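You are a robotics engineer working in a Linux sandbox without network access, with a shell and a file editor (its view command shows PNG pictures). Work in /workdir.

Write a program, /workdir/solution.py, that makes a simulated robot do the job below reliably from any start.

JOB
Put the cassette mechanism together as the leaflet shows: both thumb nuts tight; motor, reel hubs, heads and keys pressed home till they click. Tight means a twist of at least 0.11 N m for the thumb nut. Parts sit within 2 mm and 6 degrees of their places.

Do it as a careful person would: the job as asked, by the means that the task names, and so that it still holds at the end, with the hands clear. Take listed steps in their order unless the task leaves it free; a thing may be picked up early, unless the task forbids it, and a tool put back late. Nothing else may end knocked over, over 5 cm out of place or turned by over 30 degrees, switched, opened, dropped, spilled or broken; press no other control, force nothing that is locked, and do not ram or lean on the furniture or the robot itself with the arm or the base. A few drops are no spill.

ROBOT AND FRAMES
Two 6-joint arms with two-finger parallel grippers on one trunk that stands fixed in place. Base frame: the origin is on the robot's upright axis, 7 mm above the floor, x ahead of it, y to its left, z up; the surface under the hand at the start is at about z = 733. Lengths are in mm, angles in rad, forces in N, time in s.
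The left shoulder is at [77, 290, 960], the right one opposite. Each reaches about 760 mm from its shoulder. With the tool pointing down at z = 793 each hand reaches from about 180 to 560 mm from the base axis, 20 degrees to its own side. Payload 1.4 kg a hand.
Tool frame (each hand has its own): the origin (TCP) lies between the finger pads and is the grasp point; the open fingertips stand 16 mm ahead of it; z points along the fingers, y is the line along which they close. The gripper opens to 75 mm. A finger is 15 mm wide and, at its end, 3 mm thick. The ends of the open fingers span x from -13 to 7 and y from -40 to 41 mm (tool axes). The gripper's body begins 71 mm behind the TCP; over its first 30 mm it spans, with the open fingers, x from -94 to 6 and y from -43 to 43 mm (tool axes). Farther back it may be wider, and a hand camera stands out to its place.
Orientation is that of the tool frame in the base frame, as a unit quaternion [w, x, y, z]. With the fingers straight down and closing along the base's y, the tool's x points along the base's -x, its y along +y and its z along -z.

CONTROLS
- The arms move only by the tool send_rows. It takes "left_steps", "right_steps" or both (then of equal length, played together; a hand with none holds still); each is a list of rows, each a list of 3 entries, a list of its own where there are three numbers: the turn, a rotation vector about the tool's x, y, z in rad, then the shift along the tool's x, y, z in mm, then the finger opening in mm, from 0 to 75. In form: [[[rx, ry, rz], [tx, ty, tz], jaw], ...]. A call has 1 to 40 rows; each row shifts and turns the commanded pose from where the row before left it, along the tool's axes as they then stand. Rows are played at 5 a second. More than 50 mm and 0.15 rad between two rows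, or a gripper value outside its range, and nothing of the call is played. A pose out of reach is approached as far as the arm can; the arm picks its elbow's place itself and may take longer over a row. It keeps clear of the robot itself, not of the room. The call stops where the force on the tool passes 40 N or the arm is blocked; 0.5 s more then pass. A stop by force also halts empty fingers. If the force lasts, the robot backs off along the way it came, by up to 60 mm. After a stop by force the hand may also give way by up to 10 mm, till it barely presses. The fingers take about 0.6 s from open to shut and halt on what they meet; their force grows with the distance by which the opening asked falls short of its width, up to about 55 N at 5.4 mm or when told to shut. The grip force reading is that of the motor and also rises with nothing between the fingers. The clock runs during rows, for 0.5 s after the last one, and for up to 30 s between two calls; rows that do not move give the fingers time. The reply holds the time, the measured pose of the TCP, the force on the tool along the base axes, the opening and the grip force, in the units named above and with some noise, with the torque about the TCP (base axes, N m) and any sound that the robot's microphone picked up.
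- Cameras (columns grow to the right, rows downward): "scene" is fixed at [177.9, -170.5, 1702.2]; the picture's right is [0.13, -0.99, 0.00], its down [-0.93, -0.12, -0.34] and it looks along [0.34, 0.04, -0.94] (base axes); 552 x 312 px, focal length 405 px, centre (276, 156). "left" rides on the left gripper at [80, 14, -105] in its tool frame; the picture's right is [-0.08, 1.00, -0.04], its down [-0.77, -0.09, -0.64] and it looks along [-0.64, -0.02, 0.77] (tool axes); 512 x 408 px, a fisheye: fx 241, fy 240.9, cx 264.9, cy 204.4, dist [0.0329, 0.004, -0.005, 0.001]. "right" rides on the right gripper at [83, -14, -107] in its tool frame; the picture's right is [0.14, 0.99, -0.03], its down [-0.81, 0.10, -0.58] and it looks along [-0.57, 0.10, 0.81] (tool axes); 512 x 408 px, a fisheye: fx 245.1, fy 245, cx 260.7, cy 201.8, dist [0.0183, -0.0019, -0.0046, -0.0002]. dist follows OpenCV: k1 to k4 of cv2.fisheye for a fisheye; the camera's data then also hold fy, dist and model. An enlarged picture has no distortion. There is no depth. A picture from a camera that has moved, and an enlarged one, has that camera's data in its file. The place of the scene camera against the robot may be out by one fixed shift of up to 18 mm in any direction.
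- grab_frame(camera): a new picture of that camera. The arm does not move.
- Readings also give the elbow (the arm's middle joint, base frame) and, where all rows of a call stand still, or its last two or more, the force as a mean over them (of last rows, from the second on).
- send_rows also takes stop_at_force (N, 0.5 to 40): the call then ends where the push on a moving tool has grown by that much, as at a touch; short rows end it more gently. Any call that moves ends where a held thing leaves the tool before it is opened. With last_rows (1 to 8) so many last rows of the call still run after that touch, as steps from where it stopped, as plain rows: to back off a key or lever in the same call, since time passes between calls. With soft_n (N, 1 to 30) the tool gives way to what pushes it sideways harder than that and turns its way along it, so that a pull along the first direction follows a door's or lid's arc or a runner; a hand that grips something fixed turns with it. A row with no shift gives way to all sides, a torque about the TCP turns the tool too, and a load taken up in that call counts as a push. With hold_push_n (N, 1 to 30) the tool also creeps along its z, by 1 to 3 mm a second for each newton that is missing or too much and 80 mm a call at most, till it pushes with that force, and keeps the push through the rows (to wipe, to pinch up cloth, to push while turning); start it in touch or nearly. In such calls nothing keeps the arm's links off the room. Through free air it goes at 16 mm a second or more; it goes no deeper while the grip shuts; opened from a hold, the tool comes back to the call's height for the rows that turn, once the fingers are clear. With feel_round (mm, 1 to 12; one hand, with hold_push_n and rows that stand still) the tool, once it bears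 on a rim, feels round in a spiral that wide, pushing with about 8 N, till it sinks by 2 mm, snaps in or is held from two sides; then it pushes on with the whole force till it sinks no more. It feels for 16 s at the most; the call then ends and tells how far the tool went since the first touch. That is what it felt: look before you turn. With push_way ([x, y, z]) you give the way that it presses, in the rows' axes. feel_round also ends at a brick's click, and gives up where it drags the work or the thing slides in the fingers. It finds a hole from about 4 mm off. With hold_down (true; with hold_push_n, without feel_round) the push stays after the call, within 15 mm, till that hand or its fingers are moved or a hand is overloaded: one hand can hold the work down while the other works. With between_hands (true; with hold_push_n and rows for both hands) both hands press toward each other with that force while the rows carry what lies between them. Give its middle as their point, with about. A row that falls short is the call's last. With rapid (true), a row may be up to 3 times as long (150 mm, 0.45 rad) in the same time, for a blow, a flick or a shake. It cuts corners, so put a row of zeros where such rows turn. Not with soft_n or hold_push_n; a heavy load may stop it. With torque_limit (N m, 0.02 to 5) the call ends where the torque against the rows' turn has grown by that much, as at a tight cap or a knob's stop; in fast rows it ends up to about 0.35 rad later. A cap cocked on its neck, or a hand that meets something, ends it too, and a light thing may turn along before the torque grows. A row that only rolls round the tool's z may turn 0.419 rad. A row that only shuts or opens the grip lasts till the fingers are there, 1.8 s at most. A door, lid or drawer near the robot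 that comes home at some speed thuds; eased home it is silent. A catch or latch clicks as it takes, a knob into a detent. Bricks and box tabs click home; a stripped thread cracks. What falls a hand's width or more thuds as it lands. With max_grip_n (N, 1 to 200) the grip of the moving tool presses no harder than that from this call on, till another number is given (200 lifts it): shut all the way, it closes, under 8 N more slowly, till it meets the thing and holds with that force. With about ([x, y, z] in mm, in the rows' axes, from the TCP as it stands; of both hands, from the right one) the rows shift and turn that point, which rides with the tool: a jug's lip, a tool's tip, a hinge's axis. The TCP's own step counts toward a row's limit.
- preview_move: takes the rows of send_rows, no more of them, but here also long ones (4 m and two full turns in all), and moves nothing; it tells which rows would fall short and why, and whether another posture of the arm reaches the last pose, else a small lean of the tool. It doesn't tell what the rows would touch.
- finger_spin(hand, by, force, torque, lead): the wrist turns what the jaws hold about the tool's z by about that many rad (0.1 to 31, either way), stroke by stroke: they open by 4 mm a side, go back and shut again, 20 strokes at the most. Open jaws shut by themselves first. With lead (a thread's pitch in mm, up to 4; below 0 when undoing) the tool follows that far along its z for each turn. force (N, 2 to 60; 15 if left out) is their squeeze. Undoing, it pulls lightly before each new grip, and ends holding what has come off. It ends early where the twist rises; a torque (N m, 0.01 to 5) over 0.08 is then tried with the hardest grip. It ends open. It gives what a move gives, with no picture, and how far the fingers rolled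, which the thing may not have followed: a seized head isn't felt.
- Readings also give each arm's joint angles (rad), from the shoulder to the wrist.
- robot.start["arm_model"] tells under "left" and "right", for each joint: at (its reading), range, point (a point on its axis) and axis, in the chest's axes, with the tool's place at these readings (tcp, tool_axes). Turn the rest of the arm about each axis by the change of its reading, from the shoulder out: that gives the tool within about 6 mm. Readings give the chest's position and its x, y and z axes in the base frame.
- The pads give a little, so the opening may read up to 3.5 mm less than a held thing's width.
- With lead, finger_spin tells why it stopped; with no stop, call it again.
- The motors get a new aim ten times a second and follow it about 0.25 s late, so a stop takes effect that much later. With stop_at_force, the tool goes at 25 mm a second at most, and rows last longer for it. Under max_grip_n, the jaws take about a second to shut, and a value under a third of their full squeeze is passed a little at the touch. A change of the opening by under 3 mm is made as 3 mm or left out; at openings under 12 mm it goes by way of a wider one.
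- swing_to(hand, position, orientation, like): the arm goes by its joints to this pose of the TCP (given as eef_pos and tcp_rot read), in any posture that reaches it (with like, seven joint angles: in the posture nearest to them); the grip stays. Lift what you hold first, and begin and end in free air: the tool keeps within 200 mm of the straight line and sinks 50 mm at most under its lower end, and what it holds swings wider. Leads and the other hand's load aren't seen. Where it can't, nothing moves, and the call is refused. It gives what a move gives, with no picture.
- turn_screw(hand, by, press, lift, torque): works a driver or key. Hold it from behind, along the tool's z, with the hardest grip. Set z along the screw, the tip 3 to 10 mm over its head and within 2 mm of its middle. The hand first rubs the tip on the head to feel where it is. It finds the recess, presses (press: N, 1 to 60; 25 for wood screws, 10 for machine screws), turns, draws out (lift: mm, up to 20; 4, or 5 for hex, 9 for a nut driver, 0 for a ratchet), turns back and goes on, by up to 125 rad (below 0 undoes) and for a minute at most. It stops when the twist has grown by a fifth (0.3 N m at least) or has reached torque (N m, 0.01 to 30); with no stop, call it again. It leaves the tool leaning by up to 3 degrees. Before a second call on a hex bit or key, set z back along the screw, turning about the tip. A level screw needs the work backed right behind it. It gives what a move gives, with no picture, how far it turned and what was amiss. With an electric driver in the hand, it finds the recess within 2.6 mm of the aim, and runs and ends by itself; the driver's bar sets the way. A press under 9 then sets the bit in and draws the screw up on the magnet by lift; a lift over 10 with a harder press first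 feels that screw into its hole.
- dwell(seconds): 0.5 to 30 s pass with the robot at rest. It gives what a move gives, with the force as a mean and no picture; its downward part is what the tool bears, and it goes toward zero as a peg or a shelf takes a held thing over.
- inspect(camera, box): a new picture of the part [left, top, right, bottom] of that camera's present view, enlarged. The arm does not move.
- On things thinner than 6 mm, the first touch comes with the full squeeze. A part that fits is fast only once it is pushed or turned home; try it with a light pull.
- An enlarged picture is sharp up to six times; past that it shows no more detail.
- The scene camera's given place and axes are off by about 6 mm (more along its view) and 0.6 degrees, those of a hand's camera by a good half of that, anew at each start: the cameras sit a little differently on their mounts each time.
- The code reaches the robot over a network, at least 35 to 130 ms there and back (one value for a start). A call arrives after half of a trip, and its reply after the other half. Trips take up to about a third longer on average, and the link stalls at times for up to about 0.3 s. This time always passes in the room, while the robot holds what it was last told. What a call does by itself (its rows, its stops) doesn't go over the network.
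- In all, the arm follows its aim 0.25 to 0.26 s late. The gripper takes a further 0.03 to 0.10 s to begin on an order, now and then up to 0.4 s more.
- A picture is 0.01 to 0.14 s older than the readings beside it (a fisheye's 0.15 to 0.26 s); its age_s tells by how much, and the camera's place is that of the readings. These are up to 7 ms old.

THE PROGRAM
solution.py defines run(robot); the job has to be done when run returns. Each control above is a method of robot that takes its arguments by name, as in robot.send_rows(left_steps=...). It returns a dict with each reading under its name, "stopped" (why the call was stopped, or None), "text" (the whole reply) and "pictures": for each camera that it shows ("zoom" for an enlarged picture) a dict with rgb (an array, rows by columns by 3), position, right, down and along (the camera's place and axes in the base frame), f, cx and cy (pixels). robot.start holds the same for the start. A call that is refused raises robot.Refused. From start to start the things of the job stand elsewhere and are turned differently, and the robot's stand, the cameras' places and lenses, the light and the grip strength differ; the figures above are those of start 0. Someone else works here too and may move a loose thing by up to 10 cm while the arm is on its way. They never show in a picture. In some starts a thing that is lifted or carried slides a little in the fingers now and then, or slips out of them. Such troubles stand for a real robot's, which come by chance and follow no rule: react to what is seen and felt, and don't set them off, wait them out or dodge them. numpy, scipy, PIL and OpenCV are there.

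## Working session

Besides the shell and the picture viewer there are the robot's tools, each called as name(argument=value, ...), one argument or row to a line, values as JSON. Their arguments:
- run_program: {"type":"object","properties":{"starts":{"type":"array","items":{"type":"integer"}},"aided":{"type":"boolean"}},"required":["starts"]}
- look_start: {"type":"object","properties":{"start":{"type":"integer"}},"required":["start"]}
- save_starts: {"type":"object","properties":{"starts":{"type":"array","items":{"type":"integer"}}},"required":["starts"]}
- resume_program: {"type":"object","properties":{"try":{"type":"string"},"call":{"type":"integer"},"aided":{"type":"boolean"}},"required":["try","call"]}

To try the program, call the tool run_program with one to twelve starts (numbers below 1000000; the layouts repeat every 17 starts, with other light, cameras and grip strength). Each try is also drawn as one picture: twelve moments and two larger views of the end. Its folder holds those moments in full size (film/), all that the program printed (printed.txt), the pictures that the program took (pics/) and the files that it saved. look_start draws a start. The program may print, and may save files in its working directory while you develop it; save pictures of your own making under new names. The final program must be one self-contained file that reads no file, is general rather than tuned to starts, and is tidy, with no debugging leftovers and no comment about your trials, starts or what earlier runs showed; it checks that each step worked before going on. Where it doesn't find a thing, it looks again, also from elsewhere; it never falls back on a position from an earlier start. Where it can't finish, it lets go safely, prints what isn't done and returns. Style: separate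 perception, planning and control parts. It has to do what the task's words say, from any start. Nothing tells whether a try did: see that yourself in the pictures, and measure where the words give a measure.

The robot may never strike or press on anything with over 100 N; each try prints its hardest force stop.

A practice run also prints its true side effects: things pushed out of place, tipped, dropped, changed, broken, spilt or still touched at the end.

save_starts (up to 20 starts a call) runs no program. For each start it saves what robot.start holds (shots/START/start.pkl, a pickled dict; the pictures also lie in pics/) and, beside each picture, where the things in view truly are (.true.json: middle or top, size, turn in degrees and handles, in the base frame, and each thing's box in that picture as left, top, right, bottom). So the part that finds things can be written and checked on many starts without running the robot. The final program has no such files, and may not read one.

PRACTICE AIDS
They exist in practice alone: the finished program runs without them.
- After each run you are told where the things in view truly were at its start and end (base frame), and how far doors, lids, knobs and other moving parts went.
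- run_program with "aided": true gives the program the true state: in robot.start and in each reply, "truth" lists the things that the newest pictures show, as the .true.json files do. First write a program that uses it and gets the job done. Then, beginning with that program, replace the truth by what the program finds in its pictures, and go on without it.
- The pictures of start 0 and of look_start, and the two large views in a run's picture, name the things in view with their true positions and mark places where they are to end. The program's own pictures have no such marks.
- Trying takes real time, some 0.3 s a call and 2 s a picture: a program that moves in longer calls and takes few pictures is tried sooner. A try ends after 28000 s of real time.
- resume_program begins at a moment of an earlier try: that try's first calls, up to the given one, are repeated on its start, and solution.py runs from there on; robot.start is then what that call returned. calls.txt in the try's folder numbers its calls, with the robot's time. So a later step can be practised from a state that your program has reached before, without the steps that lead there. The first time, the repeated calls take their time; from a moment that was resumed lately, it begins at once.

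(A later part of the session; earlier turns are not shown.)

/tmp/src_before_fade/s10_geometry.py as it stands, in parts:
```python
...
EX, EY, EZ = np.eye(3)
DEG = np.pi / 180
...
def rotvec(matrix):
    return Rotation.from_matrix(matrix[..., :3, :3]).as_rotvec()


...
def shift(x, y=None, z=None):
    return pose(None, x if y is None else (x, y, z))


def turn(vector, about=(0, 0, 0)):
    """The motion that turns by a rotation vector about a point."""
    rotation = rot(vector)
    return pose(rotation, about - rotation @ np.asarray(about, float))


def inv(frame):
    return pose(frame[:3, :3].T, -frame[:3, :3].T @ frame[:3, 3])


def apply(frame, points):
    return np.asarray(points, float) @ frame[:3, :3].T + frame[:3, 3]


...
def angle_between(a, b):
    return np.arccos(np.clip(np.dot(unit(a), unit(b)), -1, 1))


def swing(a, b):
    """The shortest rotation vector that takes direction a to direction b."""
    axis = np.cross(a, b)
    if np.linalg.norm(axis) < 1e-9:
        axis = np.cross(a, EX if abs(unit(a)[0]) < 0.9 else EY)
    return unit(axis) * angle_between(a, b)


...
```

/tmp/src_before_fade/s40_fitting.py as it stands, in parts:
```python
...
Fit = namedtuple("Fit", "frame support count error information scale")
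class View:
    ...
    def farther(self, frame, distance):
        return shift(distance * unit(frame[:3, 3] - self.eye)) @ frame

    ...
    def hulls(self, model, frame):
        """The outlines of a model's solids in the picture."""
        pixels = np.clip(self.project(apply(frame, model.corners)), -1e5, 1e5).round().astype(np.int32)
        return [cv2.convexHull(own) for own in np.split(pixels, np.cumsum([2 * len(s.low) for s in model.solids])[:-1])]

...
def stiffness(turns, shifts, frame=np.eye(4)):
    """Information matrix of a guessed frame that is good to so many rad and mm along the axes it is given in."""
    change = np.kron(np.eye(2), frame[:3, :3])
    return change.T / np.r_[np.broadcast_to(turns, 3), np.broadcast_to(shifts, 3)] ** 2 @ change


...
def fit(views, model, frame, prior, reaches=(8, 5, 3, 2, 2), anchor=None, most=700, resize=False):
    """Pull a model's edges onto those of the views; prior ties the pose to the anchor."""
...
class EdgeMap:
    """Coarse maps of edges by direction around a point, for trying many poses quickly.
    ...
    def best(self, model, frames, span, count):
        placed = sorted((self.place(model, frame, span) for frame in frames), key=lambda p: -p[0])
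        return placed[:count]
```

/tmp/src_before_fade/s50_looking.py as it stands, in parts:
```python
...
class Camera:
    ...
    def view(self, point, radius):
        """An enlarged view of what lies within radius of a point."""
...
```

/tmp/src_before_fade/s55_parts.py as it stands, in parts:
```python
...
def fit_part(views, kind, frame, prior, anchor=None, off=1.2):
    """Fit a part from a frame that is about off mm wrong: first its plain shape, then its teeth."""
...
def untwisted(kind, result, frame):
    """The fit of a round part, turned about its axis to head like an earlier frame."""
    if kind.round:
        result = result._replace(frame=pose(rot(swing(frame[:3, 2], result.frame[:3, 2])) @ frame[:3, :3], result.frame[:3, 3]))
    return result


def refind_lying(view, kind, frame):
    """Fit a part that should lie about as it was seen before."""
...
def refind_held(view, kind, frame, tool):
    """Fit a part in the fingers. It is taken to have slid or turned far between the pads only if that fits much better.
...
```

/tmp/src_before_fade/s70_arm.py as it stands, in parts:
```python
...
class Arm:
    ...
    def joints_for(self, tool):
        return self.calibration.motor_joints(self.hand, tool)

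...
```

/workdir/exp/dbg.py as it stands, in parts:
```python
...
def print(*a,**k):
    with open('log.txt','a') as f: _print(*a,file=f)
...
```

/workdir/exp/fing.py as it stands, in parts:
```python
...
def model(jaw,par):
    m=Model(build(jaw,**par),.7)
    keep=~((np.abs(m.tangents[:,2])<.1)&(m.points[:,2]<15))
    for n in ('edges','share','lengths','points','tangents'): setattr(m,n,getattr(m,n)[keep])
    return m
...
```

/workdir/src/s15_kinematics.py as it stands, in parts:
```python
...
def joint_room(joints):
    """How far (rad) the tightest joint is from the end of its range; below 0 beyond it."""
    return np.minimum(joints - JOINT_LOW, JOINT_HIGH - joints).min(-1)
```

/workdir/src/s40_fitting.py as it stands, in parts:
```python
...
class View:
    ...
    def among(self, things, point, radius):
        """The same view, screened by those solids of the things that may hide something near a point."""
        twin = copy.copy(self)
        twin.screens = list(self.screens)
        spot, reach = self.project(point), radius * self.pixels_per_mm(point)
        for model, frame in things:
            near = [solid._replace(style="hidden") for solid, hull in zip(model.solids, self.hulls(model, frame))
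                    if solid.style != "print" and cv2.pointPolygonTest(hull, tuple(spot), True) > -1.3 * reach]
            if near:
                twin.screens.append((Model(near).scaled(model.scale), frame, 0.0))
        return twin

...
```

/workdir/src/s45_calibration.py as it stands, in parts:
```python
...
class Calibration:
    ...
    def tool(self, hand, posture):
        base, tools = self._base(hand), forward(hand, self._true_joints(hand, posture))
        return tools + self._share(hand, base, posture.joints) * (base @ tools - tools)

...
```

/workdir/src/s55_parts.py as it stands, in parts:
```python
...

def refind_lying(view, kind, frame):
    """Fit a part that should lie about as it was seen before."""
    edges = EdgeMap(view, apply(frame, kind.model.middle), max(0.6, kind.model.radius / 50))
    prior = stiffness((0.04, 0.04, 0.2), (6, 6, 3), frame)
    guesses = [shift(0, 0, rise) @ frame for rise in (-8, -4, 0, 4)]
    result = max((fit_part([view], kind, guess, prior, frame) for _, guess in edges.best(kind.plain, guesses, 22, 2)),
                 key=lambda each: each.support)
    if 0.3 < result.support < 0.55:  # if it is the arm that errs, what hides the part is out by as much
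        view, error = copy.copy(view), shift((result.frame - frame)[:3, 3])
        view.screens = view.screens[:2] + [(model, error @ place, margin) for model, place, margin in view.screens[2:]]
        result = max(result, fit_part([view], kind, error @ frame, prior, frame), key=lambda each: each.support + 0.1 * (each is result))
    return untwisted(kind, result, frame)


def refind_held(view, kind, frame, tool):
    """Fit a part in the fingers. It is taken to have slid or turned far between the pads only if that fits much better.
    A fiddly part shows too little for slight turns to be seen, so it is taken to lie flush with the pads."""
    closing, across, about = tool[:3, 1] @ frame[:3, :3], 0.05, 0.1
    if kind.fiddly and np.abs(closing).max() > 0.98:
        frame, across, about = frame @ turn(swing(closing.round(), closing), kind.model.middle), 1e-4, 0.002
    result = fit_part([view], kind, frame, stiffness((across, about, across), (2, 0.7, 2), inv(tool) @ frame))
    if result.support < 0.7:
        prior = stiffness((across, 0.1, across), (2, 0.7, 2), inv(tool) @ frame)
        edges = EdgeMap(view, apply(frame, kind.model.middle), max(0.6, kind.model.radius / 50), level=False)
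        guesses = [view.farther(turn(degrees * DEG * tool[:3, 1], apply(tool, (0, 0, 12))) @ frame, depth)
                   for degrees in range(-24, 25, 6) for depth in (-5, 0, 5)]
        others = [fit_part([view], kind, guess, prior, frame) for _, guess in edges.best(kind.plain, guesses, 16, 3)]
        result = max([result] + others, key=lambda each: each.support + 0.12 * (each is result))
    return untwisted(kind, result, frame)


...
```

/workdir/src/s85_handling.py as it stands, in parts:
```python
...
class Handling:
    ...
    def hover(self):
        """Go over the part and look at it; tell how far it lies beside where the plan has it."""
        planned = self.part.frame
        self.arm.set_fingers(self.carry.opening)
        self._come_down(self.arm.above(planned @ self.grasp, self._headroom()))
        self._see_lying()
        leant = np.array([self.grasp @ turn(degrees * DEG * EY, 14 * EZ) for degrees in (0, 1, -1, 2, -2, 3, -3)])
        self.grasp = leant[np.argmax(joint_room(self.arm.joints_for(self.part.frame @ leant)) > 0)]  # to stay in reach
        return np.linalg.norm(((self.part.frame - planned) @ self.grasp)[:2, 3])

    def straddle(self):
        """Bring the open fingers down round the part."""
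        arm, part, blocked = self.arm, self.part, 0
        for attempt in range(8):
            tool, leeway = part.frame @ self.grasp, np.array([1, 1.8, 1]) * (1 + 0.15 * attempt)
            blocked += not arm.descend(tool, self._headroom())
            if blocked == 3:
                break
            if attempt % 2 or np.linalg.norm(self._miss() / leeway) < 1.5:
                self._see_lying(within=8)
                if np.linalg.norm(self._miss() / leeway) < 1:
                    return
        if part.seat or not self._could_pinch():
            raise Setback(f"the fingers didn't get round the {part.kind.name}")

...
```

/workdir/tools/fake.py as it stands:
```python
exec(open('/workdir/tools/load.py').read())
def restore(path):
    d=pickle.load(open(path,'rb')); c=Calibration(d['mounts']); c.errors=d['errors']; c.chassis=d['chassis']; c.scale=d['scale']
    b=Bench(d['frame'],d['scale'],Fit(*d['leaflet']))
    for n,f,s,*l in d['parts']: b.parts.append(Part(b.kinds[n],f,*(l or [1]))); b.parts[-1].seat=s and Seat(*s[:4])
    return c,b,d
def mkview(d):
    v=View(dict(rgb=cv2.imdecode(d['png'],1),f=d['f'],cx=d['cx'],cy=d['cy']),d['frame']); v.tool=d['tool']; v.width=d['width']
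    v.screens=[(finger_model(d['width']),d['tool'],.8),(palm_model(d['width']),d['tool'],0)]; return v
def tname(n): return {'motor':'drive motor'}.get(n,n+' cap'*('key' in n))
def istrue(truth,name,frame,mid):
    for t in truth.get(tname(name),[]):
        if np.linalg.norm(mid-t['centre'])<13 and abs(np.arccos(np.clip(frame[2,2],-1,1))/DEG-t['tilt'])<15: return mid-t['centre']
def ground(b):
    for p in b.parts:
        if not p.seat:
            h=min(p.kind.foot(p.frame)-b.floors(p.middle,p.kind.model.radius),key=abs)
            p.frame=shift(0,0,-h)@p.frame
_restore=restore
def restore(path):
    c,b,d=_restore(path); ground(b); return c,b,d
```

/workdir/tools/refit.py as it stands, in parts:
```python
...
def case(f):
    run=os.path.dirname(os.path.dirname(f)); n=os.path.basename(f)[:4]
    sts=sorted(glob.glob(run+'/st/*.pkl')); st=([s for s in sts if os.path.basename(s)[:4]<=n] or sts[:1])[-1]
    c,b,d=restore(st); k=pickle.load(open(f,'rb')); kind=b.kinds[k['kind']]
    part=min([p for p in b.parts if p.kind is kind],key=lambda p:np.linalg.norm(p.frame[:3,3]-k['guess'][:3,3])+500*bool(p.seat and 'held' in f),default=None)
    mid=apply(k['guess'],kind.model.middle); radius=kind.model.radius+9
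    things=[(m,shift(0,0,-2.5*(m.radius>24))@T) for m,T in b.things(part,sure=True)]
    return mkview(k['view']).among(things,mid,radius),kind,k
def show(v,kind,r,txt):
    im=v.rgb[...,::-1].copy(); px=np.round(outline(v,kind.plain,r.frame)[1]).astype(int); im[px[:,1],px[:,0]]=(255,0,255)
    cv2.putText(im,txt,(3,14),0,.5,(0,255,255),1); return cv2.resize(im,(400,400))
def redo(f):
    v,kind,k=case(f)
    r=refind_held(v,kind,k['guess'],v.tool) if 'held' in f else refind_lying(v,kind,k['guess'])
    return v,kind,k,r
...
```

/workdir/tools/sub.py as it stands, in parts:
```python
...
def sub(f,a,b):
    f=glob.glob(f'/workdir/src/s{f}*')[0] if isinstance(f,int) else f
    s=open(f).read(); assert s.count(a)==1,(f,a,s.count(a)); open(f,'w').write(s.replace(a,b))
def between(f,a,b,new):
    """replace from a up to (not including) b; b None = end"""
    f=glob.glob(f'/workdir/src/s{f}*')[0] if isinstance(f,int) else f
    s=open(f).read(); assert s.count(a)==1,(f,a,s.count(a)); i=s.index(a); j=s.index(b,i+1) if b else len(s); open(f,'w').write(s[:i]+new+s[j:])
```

```bash
cd /workdir && cat > /tmp/ed.py <<'E'
exec(open('/workdir/tools/sub.py').read())
between(55,'def refind_lying(','def refind_held(','''def refind_lying(view, kind, frame):
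    """Fit a part that should lie about as it was seen before. A poor fit is tried again with the part's tilt held,
    and with what seems to hide it shifted along or left out, for it may be the arm that errs."""

    def seek(screens, tilt):
        twin = copy.copy(view)
        twin.screens = view.screens[:2] + screens
        edges = EdgeMap(twin, apply(frame, kind.model.middle), max(0.6, kind.model.radius / 50))
        guesses = edges.best(kind.plain, [shift(0, 0, rise) @ frame for rise in (0, -4, 4, -8)], 22, 2)
        prior = stiffness((tilt, tilt, 0.2), (6, 6, 3), frame)
        return max((fit_part([twin], kind, guess, prior, frame) for _, guess in guesses), key=lambda each: each.support)

    result = seek(view.screens[2:], 0.04)
    if result.support < 0.55:
        error = shift((result.frame - frame)[:3, 3])
        shifted = [(model, error @ place, margin) for model, place, margin in view.screens[2:]]
        result = max(result, seek(shifted, 1e-4), seek([], 1e-4), key=lambda each: each.support + 0.1 * (each is result))
    return untwisted(kind, result, frame)


''')
sub(40,'''            near = [solid._replace(style="hidden") for solid, hull in zip(model.solids, self.hulls(model, frame))
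                    if solid.style != "print" and cv2.pointPolygonTest(hull, tuple(spot), True) > -1.3 * reach]
''','''            near = [solid._replace(style="hidden") for solid, hull in zip(model.solids, self.hulls(model, frame))
                    if solid.style != "print" and (cv2.pointPolygonTest(hull, tuple(spot), True) > -1.3 * reach
                                                   or np.ptp(solid.low) > 300)]  # so wide, it reaches behind the eye
''')
E
python3 /tmp/ed.py; cat tools/sub.py; python3 tools/refit.py $(cat /tmp/cases)
```

```text
import glob
def sub(f,a,b):
    f=glob.glob(f'/workdir/src/s{f}*')[0] if isinstance(f,int) else f
    s=open(f).read(); assert s.count(a)==1,(f,a,s.count(a)); open(f,'w').write(s.replace(a,b))
def between(f,a,b,new):
    """replace from a up to (not including) b; b None = end"""
    f=glob.glob(f'/workdir/src/s{f}*')[0] if isinstance(f,int) else f
    s=open(f).read(); assert s.count(a)==1,(f,a,s.count(a)); i=s.index(a); j=s.index(b,i+1) if b else len(s); open(f,'w').write(s[:i]+new+s[j:])
050_start186 0141 pinch roller 0.8 123 [ 0.8 -3.   1.5] [-0.   0.7  0. ] vs old [-0. -0.  0.] [3] 0.6
050_start186 0144 pinch roller 0.65 111 [ 1.4 -0.9  2. ] [ 0. -0. -0.] vs old [ 1.4 -0.9 10. ] [3, 1] 0.5
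050_start186 0154 pinch roller 0.73 114 [ 0.5 -1.   0.6] [-0.3 -0.   0. ] vs old [ 0.6 -0.2 -0.9] [3, 1] 0.4
050_start118 0112 pinch roller 0.8 113 [-0.5 -1.2  2.7] [0. 0. 0.] vs old [0.6 0.  1. ] [3] 0.6
050_start101 0107 pinch roller 0.67 114 [1.  0.1 0.7] [-0.  0.  0.] vs old [ 0.1  0.  -0. ] [3] 0.7
050_start101 0119 pinch roller 0.82 124 [1.1 0.8 1.4] [ 0. -0. -0.] vs old [-3.7  2.4  1.8] [3] 0.8
050_start203 0109 pinch roller 0.6 40 [0.9 2.2 8.5] [-7.3  8.1  0.3] vs old [0. 0. 0.] [3] 0.6
049_start186 0887 pinch roller 0.82 132 [8.6 0.8 7. ] [-0. -0. -0.] vs old [0.2 0.1 1. ] [3, 2] 0.5
049_start186 0953 pinch roller 0.81 124 [6.6 3.6 7.2] [0. 0. 0.] vs old [ 0.  -0.   1.3] [3] 0.8
049_start186 0978 pinch roller 0.8 125 [7.2 2.2 6.6] [-0. -0. -0.] vs old [-5.7  3.   2.4] [3] 0.7
049_start186 0965 pinch roller 0.53 88 [3.6 1.4 1. ] [ 0.2 -0.1  0. ] vs old [0. 0. 0.] [3, 2] 0.8
049_start186 0968 pinch roller 0.45 75 [2.  0.2 2.4] [-0. -0. -0.] vs old [-2.7 -1.2  1.7] [3, 2] 0.8
```

```bash
cd /workdir && cat > /tmp/ed.py <<'E'
exec(open('/workdir/tools/sub.py').read())
sub(40,"or np.ptp(solid.low) > 300)]  # so wide, it reaches behind the eye","or np.ptp(solid.low[:, 0]) > 150)]  # so wide, it may reach behind the eye")
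sub(55,"    if result.support < 0.55:\n        error","    if result.support < 0.65:\n        error")
E
python3 /tmp/ed.py; cat > /tmp/h.py <<'E'
__name__='x'
exec(open('/workdir/tools/refit.py').read())
v,kind,k=case('runs/050_start203/dump/0109_refind_held.pkl'); frame=k['guess']; tool=v.tool
edges = EdgeMap(v, apply(frame, kind.model.middle), .6, level=False)
guesses = [v.farther(turn(degrees * DEG * tool[:3, 1], apply(tool, (0, 0, 12))) @ frame, depth) for degrees in range(-24, 25, 6) for depth in (-5, 0, 5)]
prior = stiffness((.05, 0.1, .05), (2, 0.7, 2), inv(tool) @ frame); ims=[show(v,kind,Fit(frame,0,0,0,0,0),'guess')]
for s,g in edges.best(kind.plain, guesses, 16, 7):
    r=fit_part([v],kind,g,prior,frame); print(round(s,2),(g-frame)[:3,3],rotvec(g@inv(frame))/DEG,round(r.support,2),round(r.count)); ims.append(show(v,kind,r,''))
cv2.imwrite('/tmp/m.png',np.vstack([np.hstack(ims[k:k+4]) for k in range(0,len(ims),4)]))
E
python3 /tmp/h.py
```

```text
0.51 [4.4 1.6 7.9] [-2.3 11.4 -3. ] 0.6 40
0.48 [-0.4  1.2  9.2] [-2.3 11.4 -3. ] 0.36 41
0.48 [ 0.6 -0.7 -1.6] [-3.4 17.1 -4.4] 0.35 51
0.48 [ 3.7 -0.2 -0.3] [-1.1  5.7 -1.5] 0.37 54
0.48 [-6.1  0.1  7.2] [-2.3 11.4 -3. ] 0.62 75
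0.47 [ 5.1  0.  -0.3] [-0. -0. -0.] 0.37 53
0.47 [-4.2 -1.1  0. ] [-3.4 17.1 -4.4] 0.36 54
```

View /tmp/m.png

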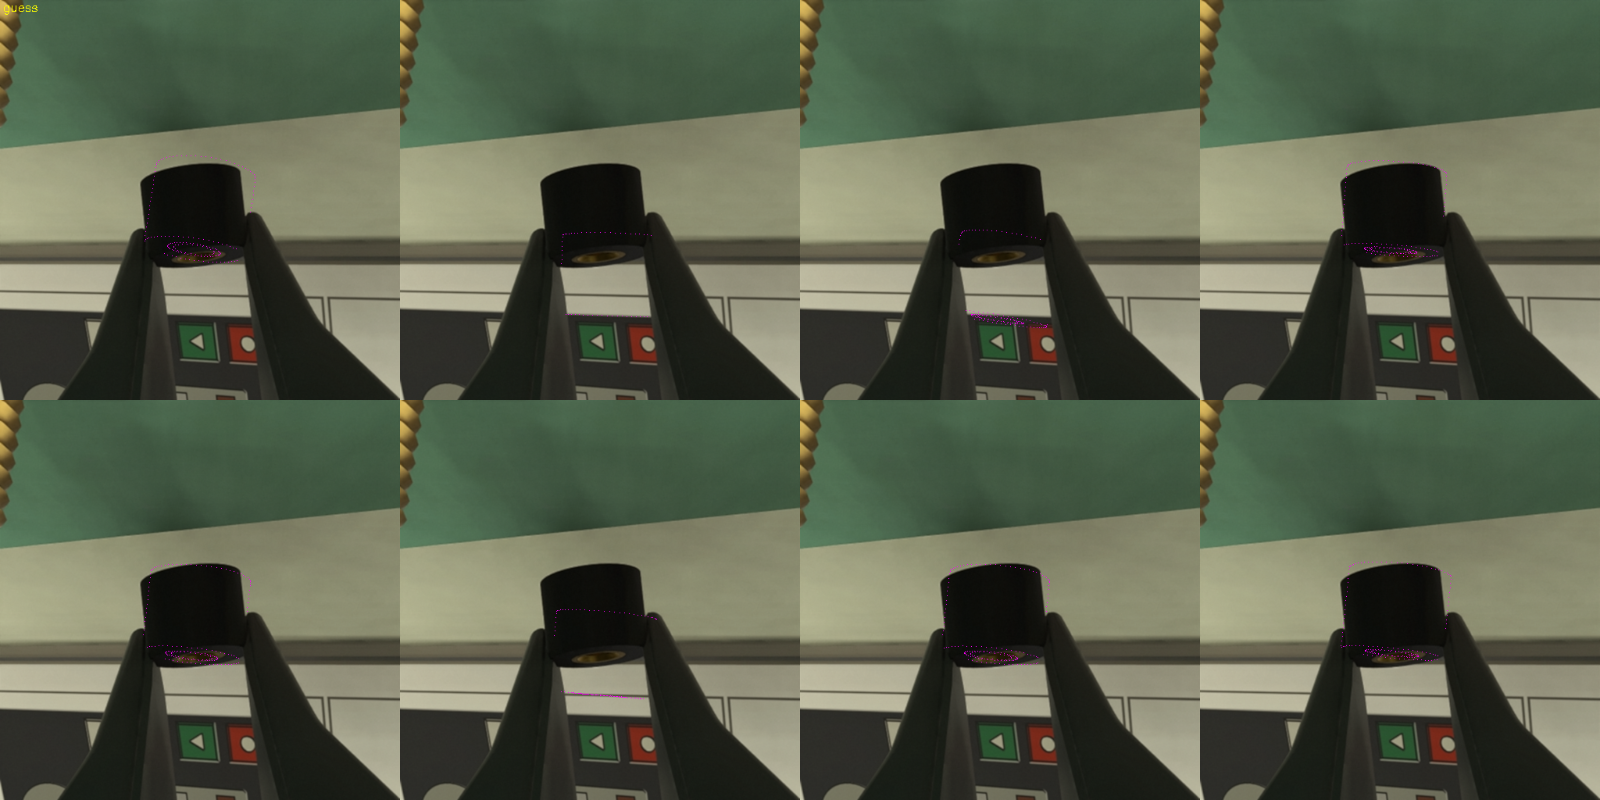

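```bash
cd /workdir && cat > /tmp/ed.py <<'E'
exec(open('/workdir/tools/sub.py').read())
sub(55,'''    if kind.fiddly and np.abs(closing).max() > 0.98:
        frame, across, about = frame @ turn(swing(closing.round(), closing), kind.model.middle), 1e-4, 0.002
''','''    square = closing * (1, 1, 0) if kind.round and abs(closing[2]) < 0.7 else closing.round()
    askew = angle_between(square, closing) / DEG
    flush = frame @ turn(swing(square, closing) * (askew < 25), kind.model.middle)
    if kind.fiddly and np.abs(closing).max() > 0.98:
        frame, across, about = flush, 1e-4, 0.002
''')
sub(55,"apply(tool, (0, 0, 12))) @ frame, depth)","apply(tool, (0, 0, 12))) @ flush, depth)")
sub(55,'''    askew = angle_between(square, closing) / DEG
    flush = frame @ turn(swing(square, closing) * (askew < 25), kind.model.middle)
''','''    flush = frame @ turn(swing(square, closing) * (angle_between(square, closing) < 25 * DEG), kind.model.middle)
''')
sub(55,"else closing.round()\n","else closing * (np.abs(closing) > 0.57)\n")
sub(85,'''        leant = np.array([self.grasp @ turn(degrees * DEG * EY, 14 * EZ) for degrees in (0, 1, -1, 2, -2, 3, -3)])
        self.grasp = leant[np.argmax(joint_room(self.arm.joints_for(self.part.frame @ leant)) > 0)]  # to stay in reach
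''','')
sub(85,'''        arm, part, blocked = self.arm, self.part, 0
        for attempt in range(8):
''','''        arm, part, blocked = self.arm, self.part, 0
        leant = np.array([self.grasp @ turn(degrees * DEG * EY, 14 * EZ) for degrees in (0, 1, -1, 2, -2, 3, -3)])
        for attempt in range(8):
            self.grasp = leant[np.argmax(joint_room(arm.joints_for(part.frame @ leant)) > 0)]
''')
sub(85,'"""Bring the open fingers down round the part."""','"""Bring the open fingers down round the part, leaning them a little more if that keeps it in reach."""')
sub(55,"else closing * (np.abs(closing) > 0.57)\n","else closing * (np.abs(closing) == np.abs(closing).max())\n")
E
python3 /tmp/ed.py; sed -n '/^def refind_held/,/^def aside/p' src/s55*.py;  python3 tools/refit.py $(cat /tmp/cases) | cut -c1-120; cat > /tmp/i.py <<'E'
__name__='x'
exec(open('/workdir/tools/refit.py').read())
import multiprocessing as mp
def job(f):
    v,kind,k,r=redo(f); d=(r.frame-k['got'])[:3,3]
    old=fit([v],kind.model,k['got'],stiffness(1e-4,1e-3),(2,))
    return f,kind.name,old.support,r.support,d,(k['got']-k['guess'])[:3,3]
F=sorted(glob.glob('runs/04[89]*/dump/*refind_lying.pkl'))
for x in map(job,F[int(sys.argv[1])::2]):
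    if np.linalg.norm(x[4])>.8 or x[3]<.5: print(x[0][5:17],x[0][23:27],x[1],round(x[2],2),round(x[3],2),x[4],x[5],flush=True)
print(len(F))
E
(python3 /tmp/i.py 0 > /tmp/o0 & python3 /tmp/i.py 1 > /tmp/o1; wait); sort /tmp/o0 /tmp/o1
```

```text
def refind_held(view, kind, frame, tool):
    """Fit a part in the fingers. It is taken to have slid or turned far between the pads only if that fits much better.
    A fiddly part shows too little for slight turns to be seen, so it is taken to lie flush with the pads."""
    closing, across, about = tool[:3, 1] @ frame[:3, :3], 0.05, 0.1
    square = closing * (1, 1, 0) if kind.round and abs(closing[2]) < 0.7 else closing * (np.abs(closing) == np.abs(closing).max())
    flush = frame @ turn(swing(square, closing) * (angle_between(square, closing) < 25 * DEG), kind.model.middle)
    if kind.fiddly and np.abs(closing).max() > 0.98:
        frame, across, about = flush, 1e-4, 0.002
    result = fit_part([view], kind, frame, stiffness((across, about, across), (2, 0.7, 2), inv(tool) @ frame))
    if result.support < 0.7:
        prior = stiffness((across, 0.1, across), (2, 0.7, 2), inv(tool) @ frame)
        edges = EdgeMap(view, apply(frame, kind.model.middle), max(0.6, kind.model.radius / 50), level=False)
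        guesses = [view.farther(turn(degrees * DEG * tool[:3, 1], apply(tool, (0, 0, 12))) @ flush, depth)
                   for degrees in range(-24, 25, 6) for depth in (-5, 0, 5)]
        others = [fit_part([view], kind, guess, prior, frame) for _, guess in edges.best(kind.plain, guesses, 16, 3)]
        result = max([result] + others, key=lambda each: each.support + 0.12 * (each is result))
    return untwisted(kind, result, frame)


def aside(kind, off):
050_start186 0141 pinch roller 0.8 123 [ 0.8 -3.   1.5] [-0.   0.7  0. ] vs old [-0. -0.  0.] [1, 1] 0.6
050_start186 0144 pinch roller 0.65 111 [ 1.4 -0.9  2. ] [ 0. -0. -0.] vs old [ 1.4 -0.9 10. ] [1, 2] 0.7
050_start186 0154 pinch roller 0.73 114 [ 0.5 -1.   0.6] [-0.3 -0.   0. ] vs old [ 0.6 -0.2 -0.9] [1, 2] 0.5
050_start118 0112 pinch roller 0.8 113 [-0.5 -1.2  2.7] [0. 0. 0.] vs old [0.6 0.  1. ] [1, 1] 0.8
050_start101 0107 pinch roller 0.67 114 [1.  0.1 0.7] [-0.  0.  0.] vs old [ 0.1  0.  -0. ] [1, 1] 0.9
050_start101 0119 pinch roller 0.82 124 [1.1 0.8 1.4] [ 0. -0. -0.] vs old [-3.7  2.4  1.8] [1, 1] 0.9
050_start203 0109 pinch roller 0.89 126 [-0.  -1.9  1.3] [-14.3  -0.8   0.3] vs old [-0.9 -4.1 -7.2] [1, 1] 0.8
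049_start186 0887 pinch roller 0.82 132 [8.6 0.8 7. ] [-0. -0. -0.] vs old [0.2 0.1 1. ] [1, 1, 2] 1.0
049_start186 0953 pinch roller 0.81 124 [6.6 3.6 7.2] [0. 0. 0.] vs old [ 0.  -0.   1.3] [1, 1] 0.9
049_start186 0978 pinch roller 0.8 125 [7.2 2.2 6.6] [-0. -0. -0.] vs old [-5.7  3.   2.4] [1, 1] 0.8
049_start186 0965 pinch roller 0.53 88 [3.6 1.4 1. ] [ 0.2 -0.1  0. ] vs old [0. 0. 0.] [1, 1, 2] 0.7
049_start186 0968 pinch roller 0.45 75 [2.  0.2 2.4] [-0. -0. -0.] vs old [-2.7 -1.2  1.7] [1, 1, 2] 0.8
048_start173 0122 reel gear 0.04 0.06 [0. 0. 0.] [ 7.8 16.4  1.9]
048_start175 0229 flywheel 0.03 0.03 [0. 0. 0.] [13.3 -2.7  0.8]
048_start178 0577 reel hub 0.25 0.81 [-0.   1.2  2.2] [0.6 2.5 1.2]
048_start178 0580 reel hub 0.0 0.62 [-0.7  5.   8.8] [ 0.7 -5.  -8. ]
048_start178 0894 wind key 0.63 0.79 [ 0.9  3.5 -5. ] [-2.3 -4.2  5.3]
048_start180 0679 play head 0.03 0.04 [0. 0. 0.] [-10.5 -10.2   0.2]
048_start189 1176 record key 0.77 0.5 [12.3 -2.9 -3. ] [ 2.4 -0.2 -0.7]
048_start189 1178 record key 0.63 0.73 [-2.5  0.7 -0.1] [ 2.3 -0.7  0.2]
048_start189 1180 record key 0.47 0.6 [-10.9   2.3   1.1] [12.8 -2.3 -0.6]
049_start179 0427 thumb nut 0.07 0.07 [0. 0. 0.] [ 8.3 -3.5  1.3]
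049_start186 0645 reel hub 0.33 0.4 [0. 0. 0.] [ 8.6  4.3 -1.6]
049_start186 0660 reel hub 0.35 0.39 [0. 0. 0.] [-4.6 11.3  2.6]
049_start186 0887 pinch roller 0.41 0.82 [0.2 0.1 1. ] [8.4 0.7 6. ]
049_start186 0953 pinch roller 0.41 0.81 [ 0.  -0.   1.3] [6.6 3.6 5.9]
049_start186 0968 pinch roller 0.24 0.45 [-2.7 -1.2  1.7] [4.7 1.4 0.7]
049_start186 0978 pinch roller 0.44 0.8 [-5.7  3.   2.4] [12.9 -0.8  4.2]
049_start187 0702 erase head 0.52 0.75 [ 0.6 -1.6  1.1] [-0.7 -0.3 -0.4]
049_start224 0220 motor 0.05 0.05 [0. 0. 0.] [14.6  9.3  1.9]
1092
1092
```

```bash
cd /workdir && ls && wc -l src/*.py
```

```text
__pycache__
data
exp
fallback_038.py
pics
runs
shots
solution.py
src
start0
tools
    90 src/s10_geometry.py
    68 src/s15_kinematics.py
   136 src/s20_shapes.py
   328 src/s30_things.py
   240 src/s40_fitting.py
   118 src/s45_calibration.py
   145 src/s50_looking.py
   213 src/s55_parts.py
   480 src/s60_planning.py
   150 src/s70_arm.py
   253 src/s80_station.py
   340 src/s85_handling.py
   160 src/s90_job.py
  2721 total
```

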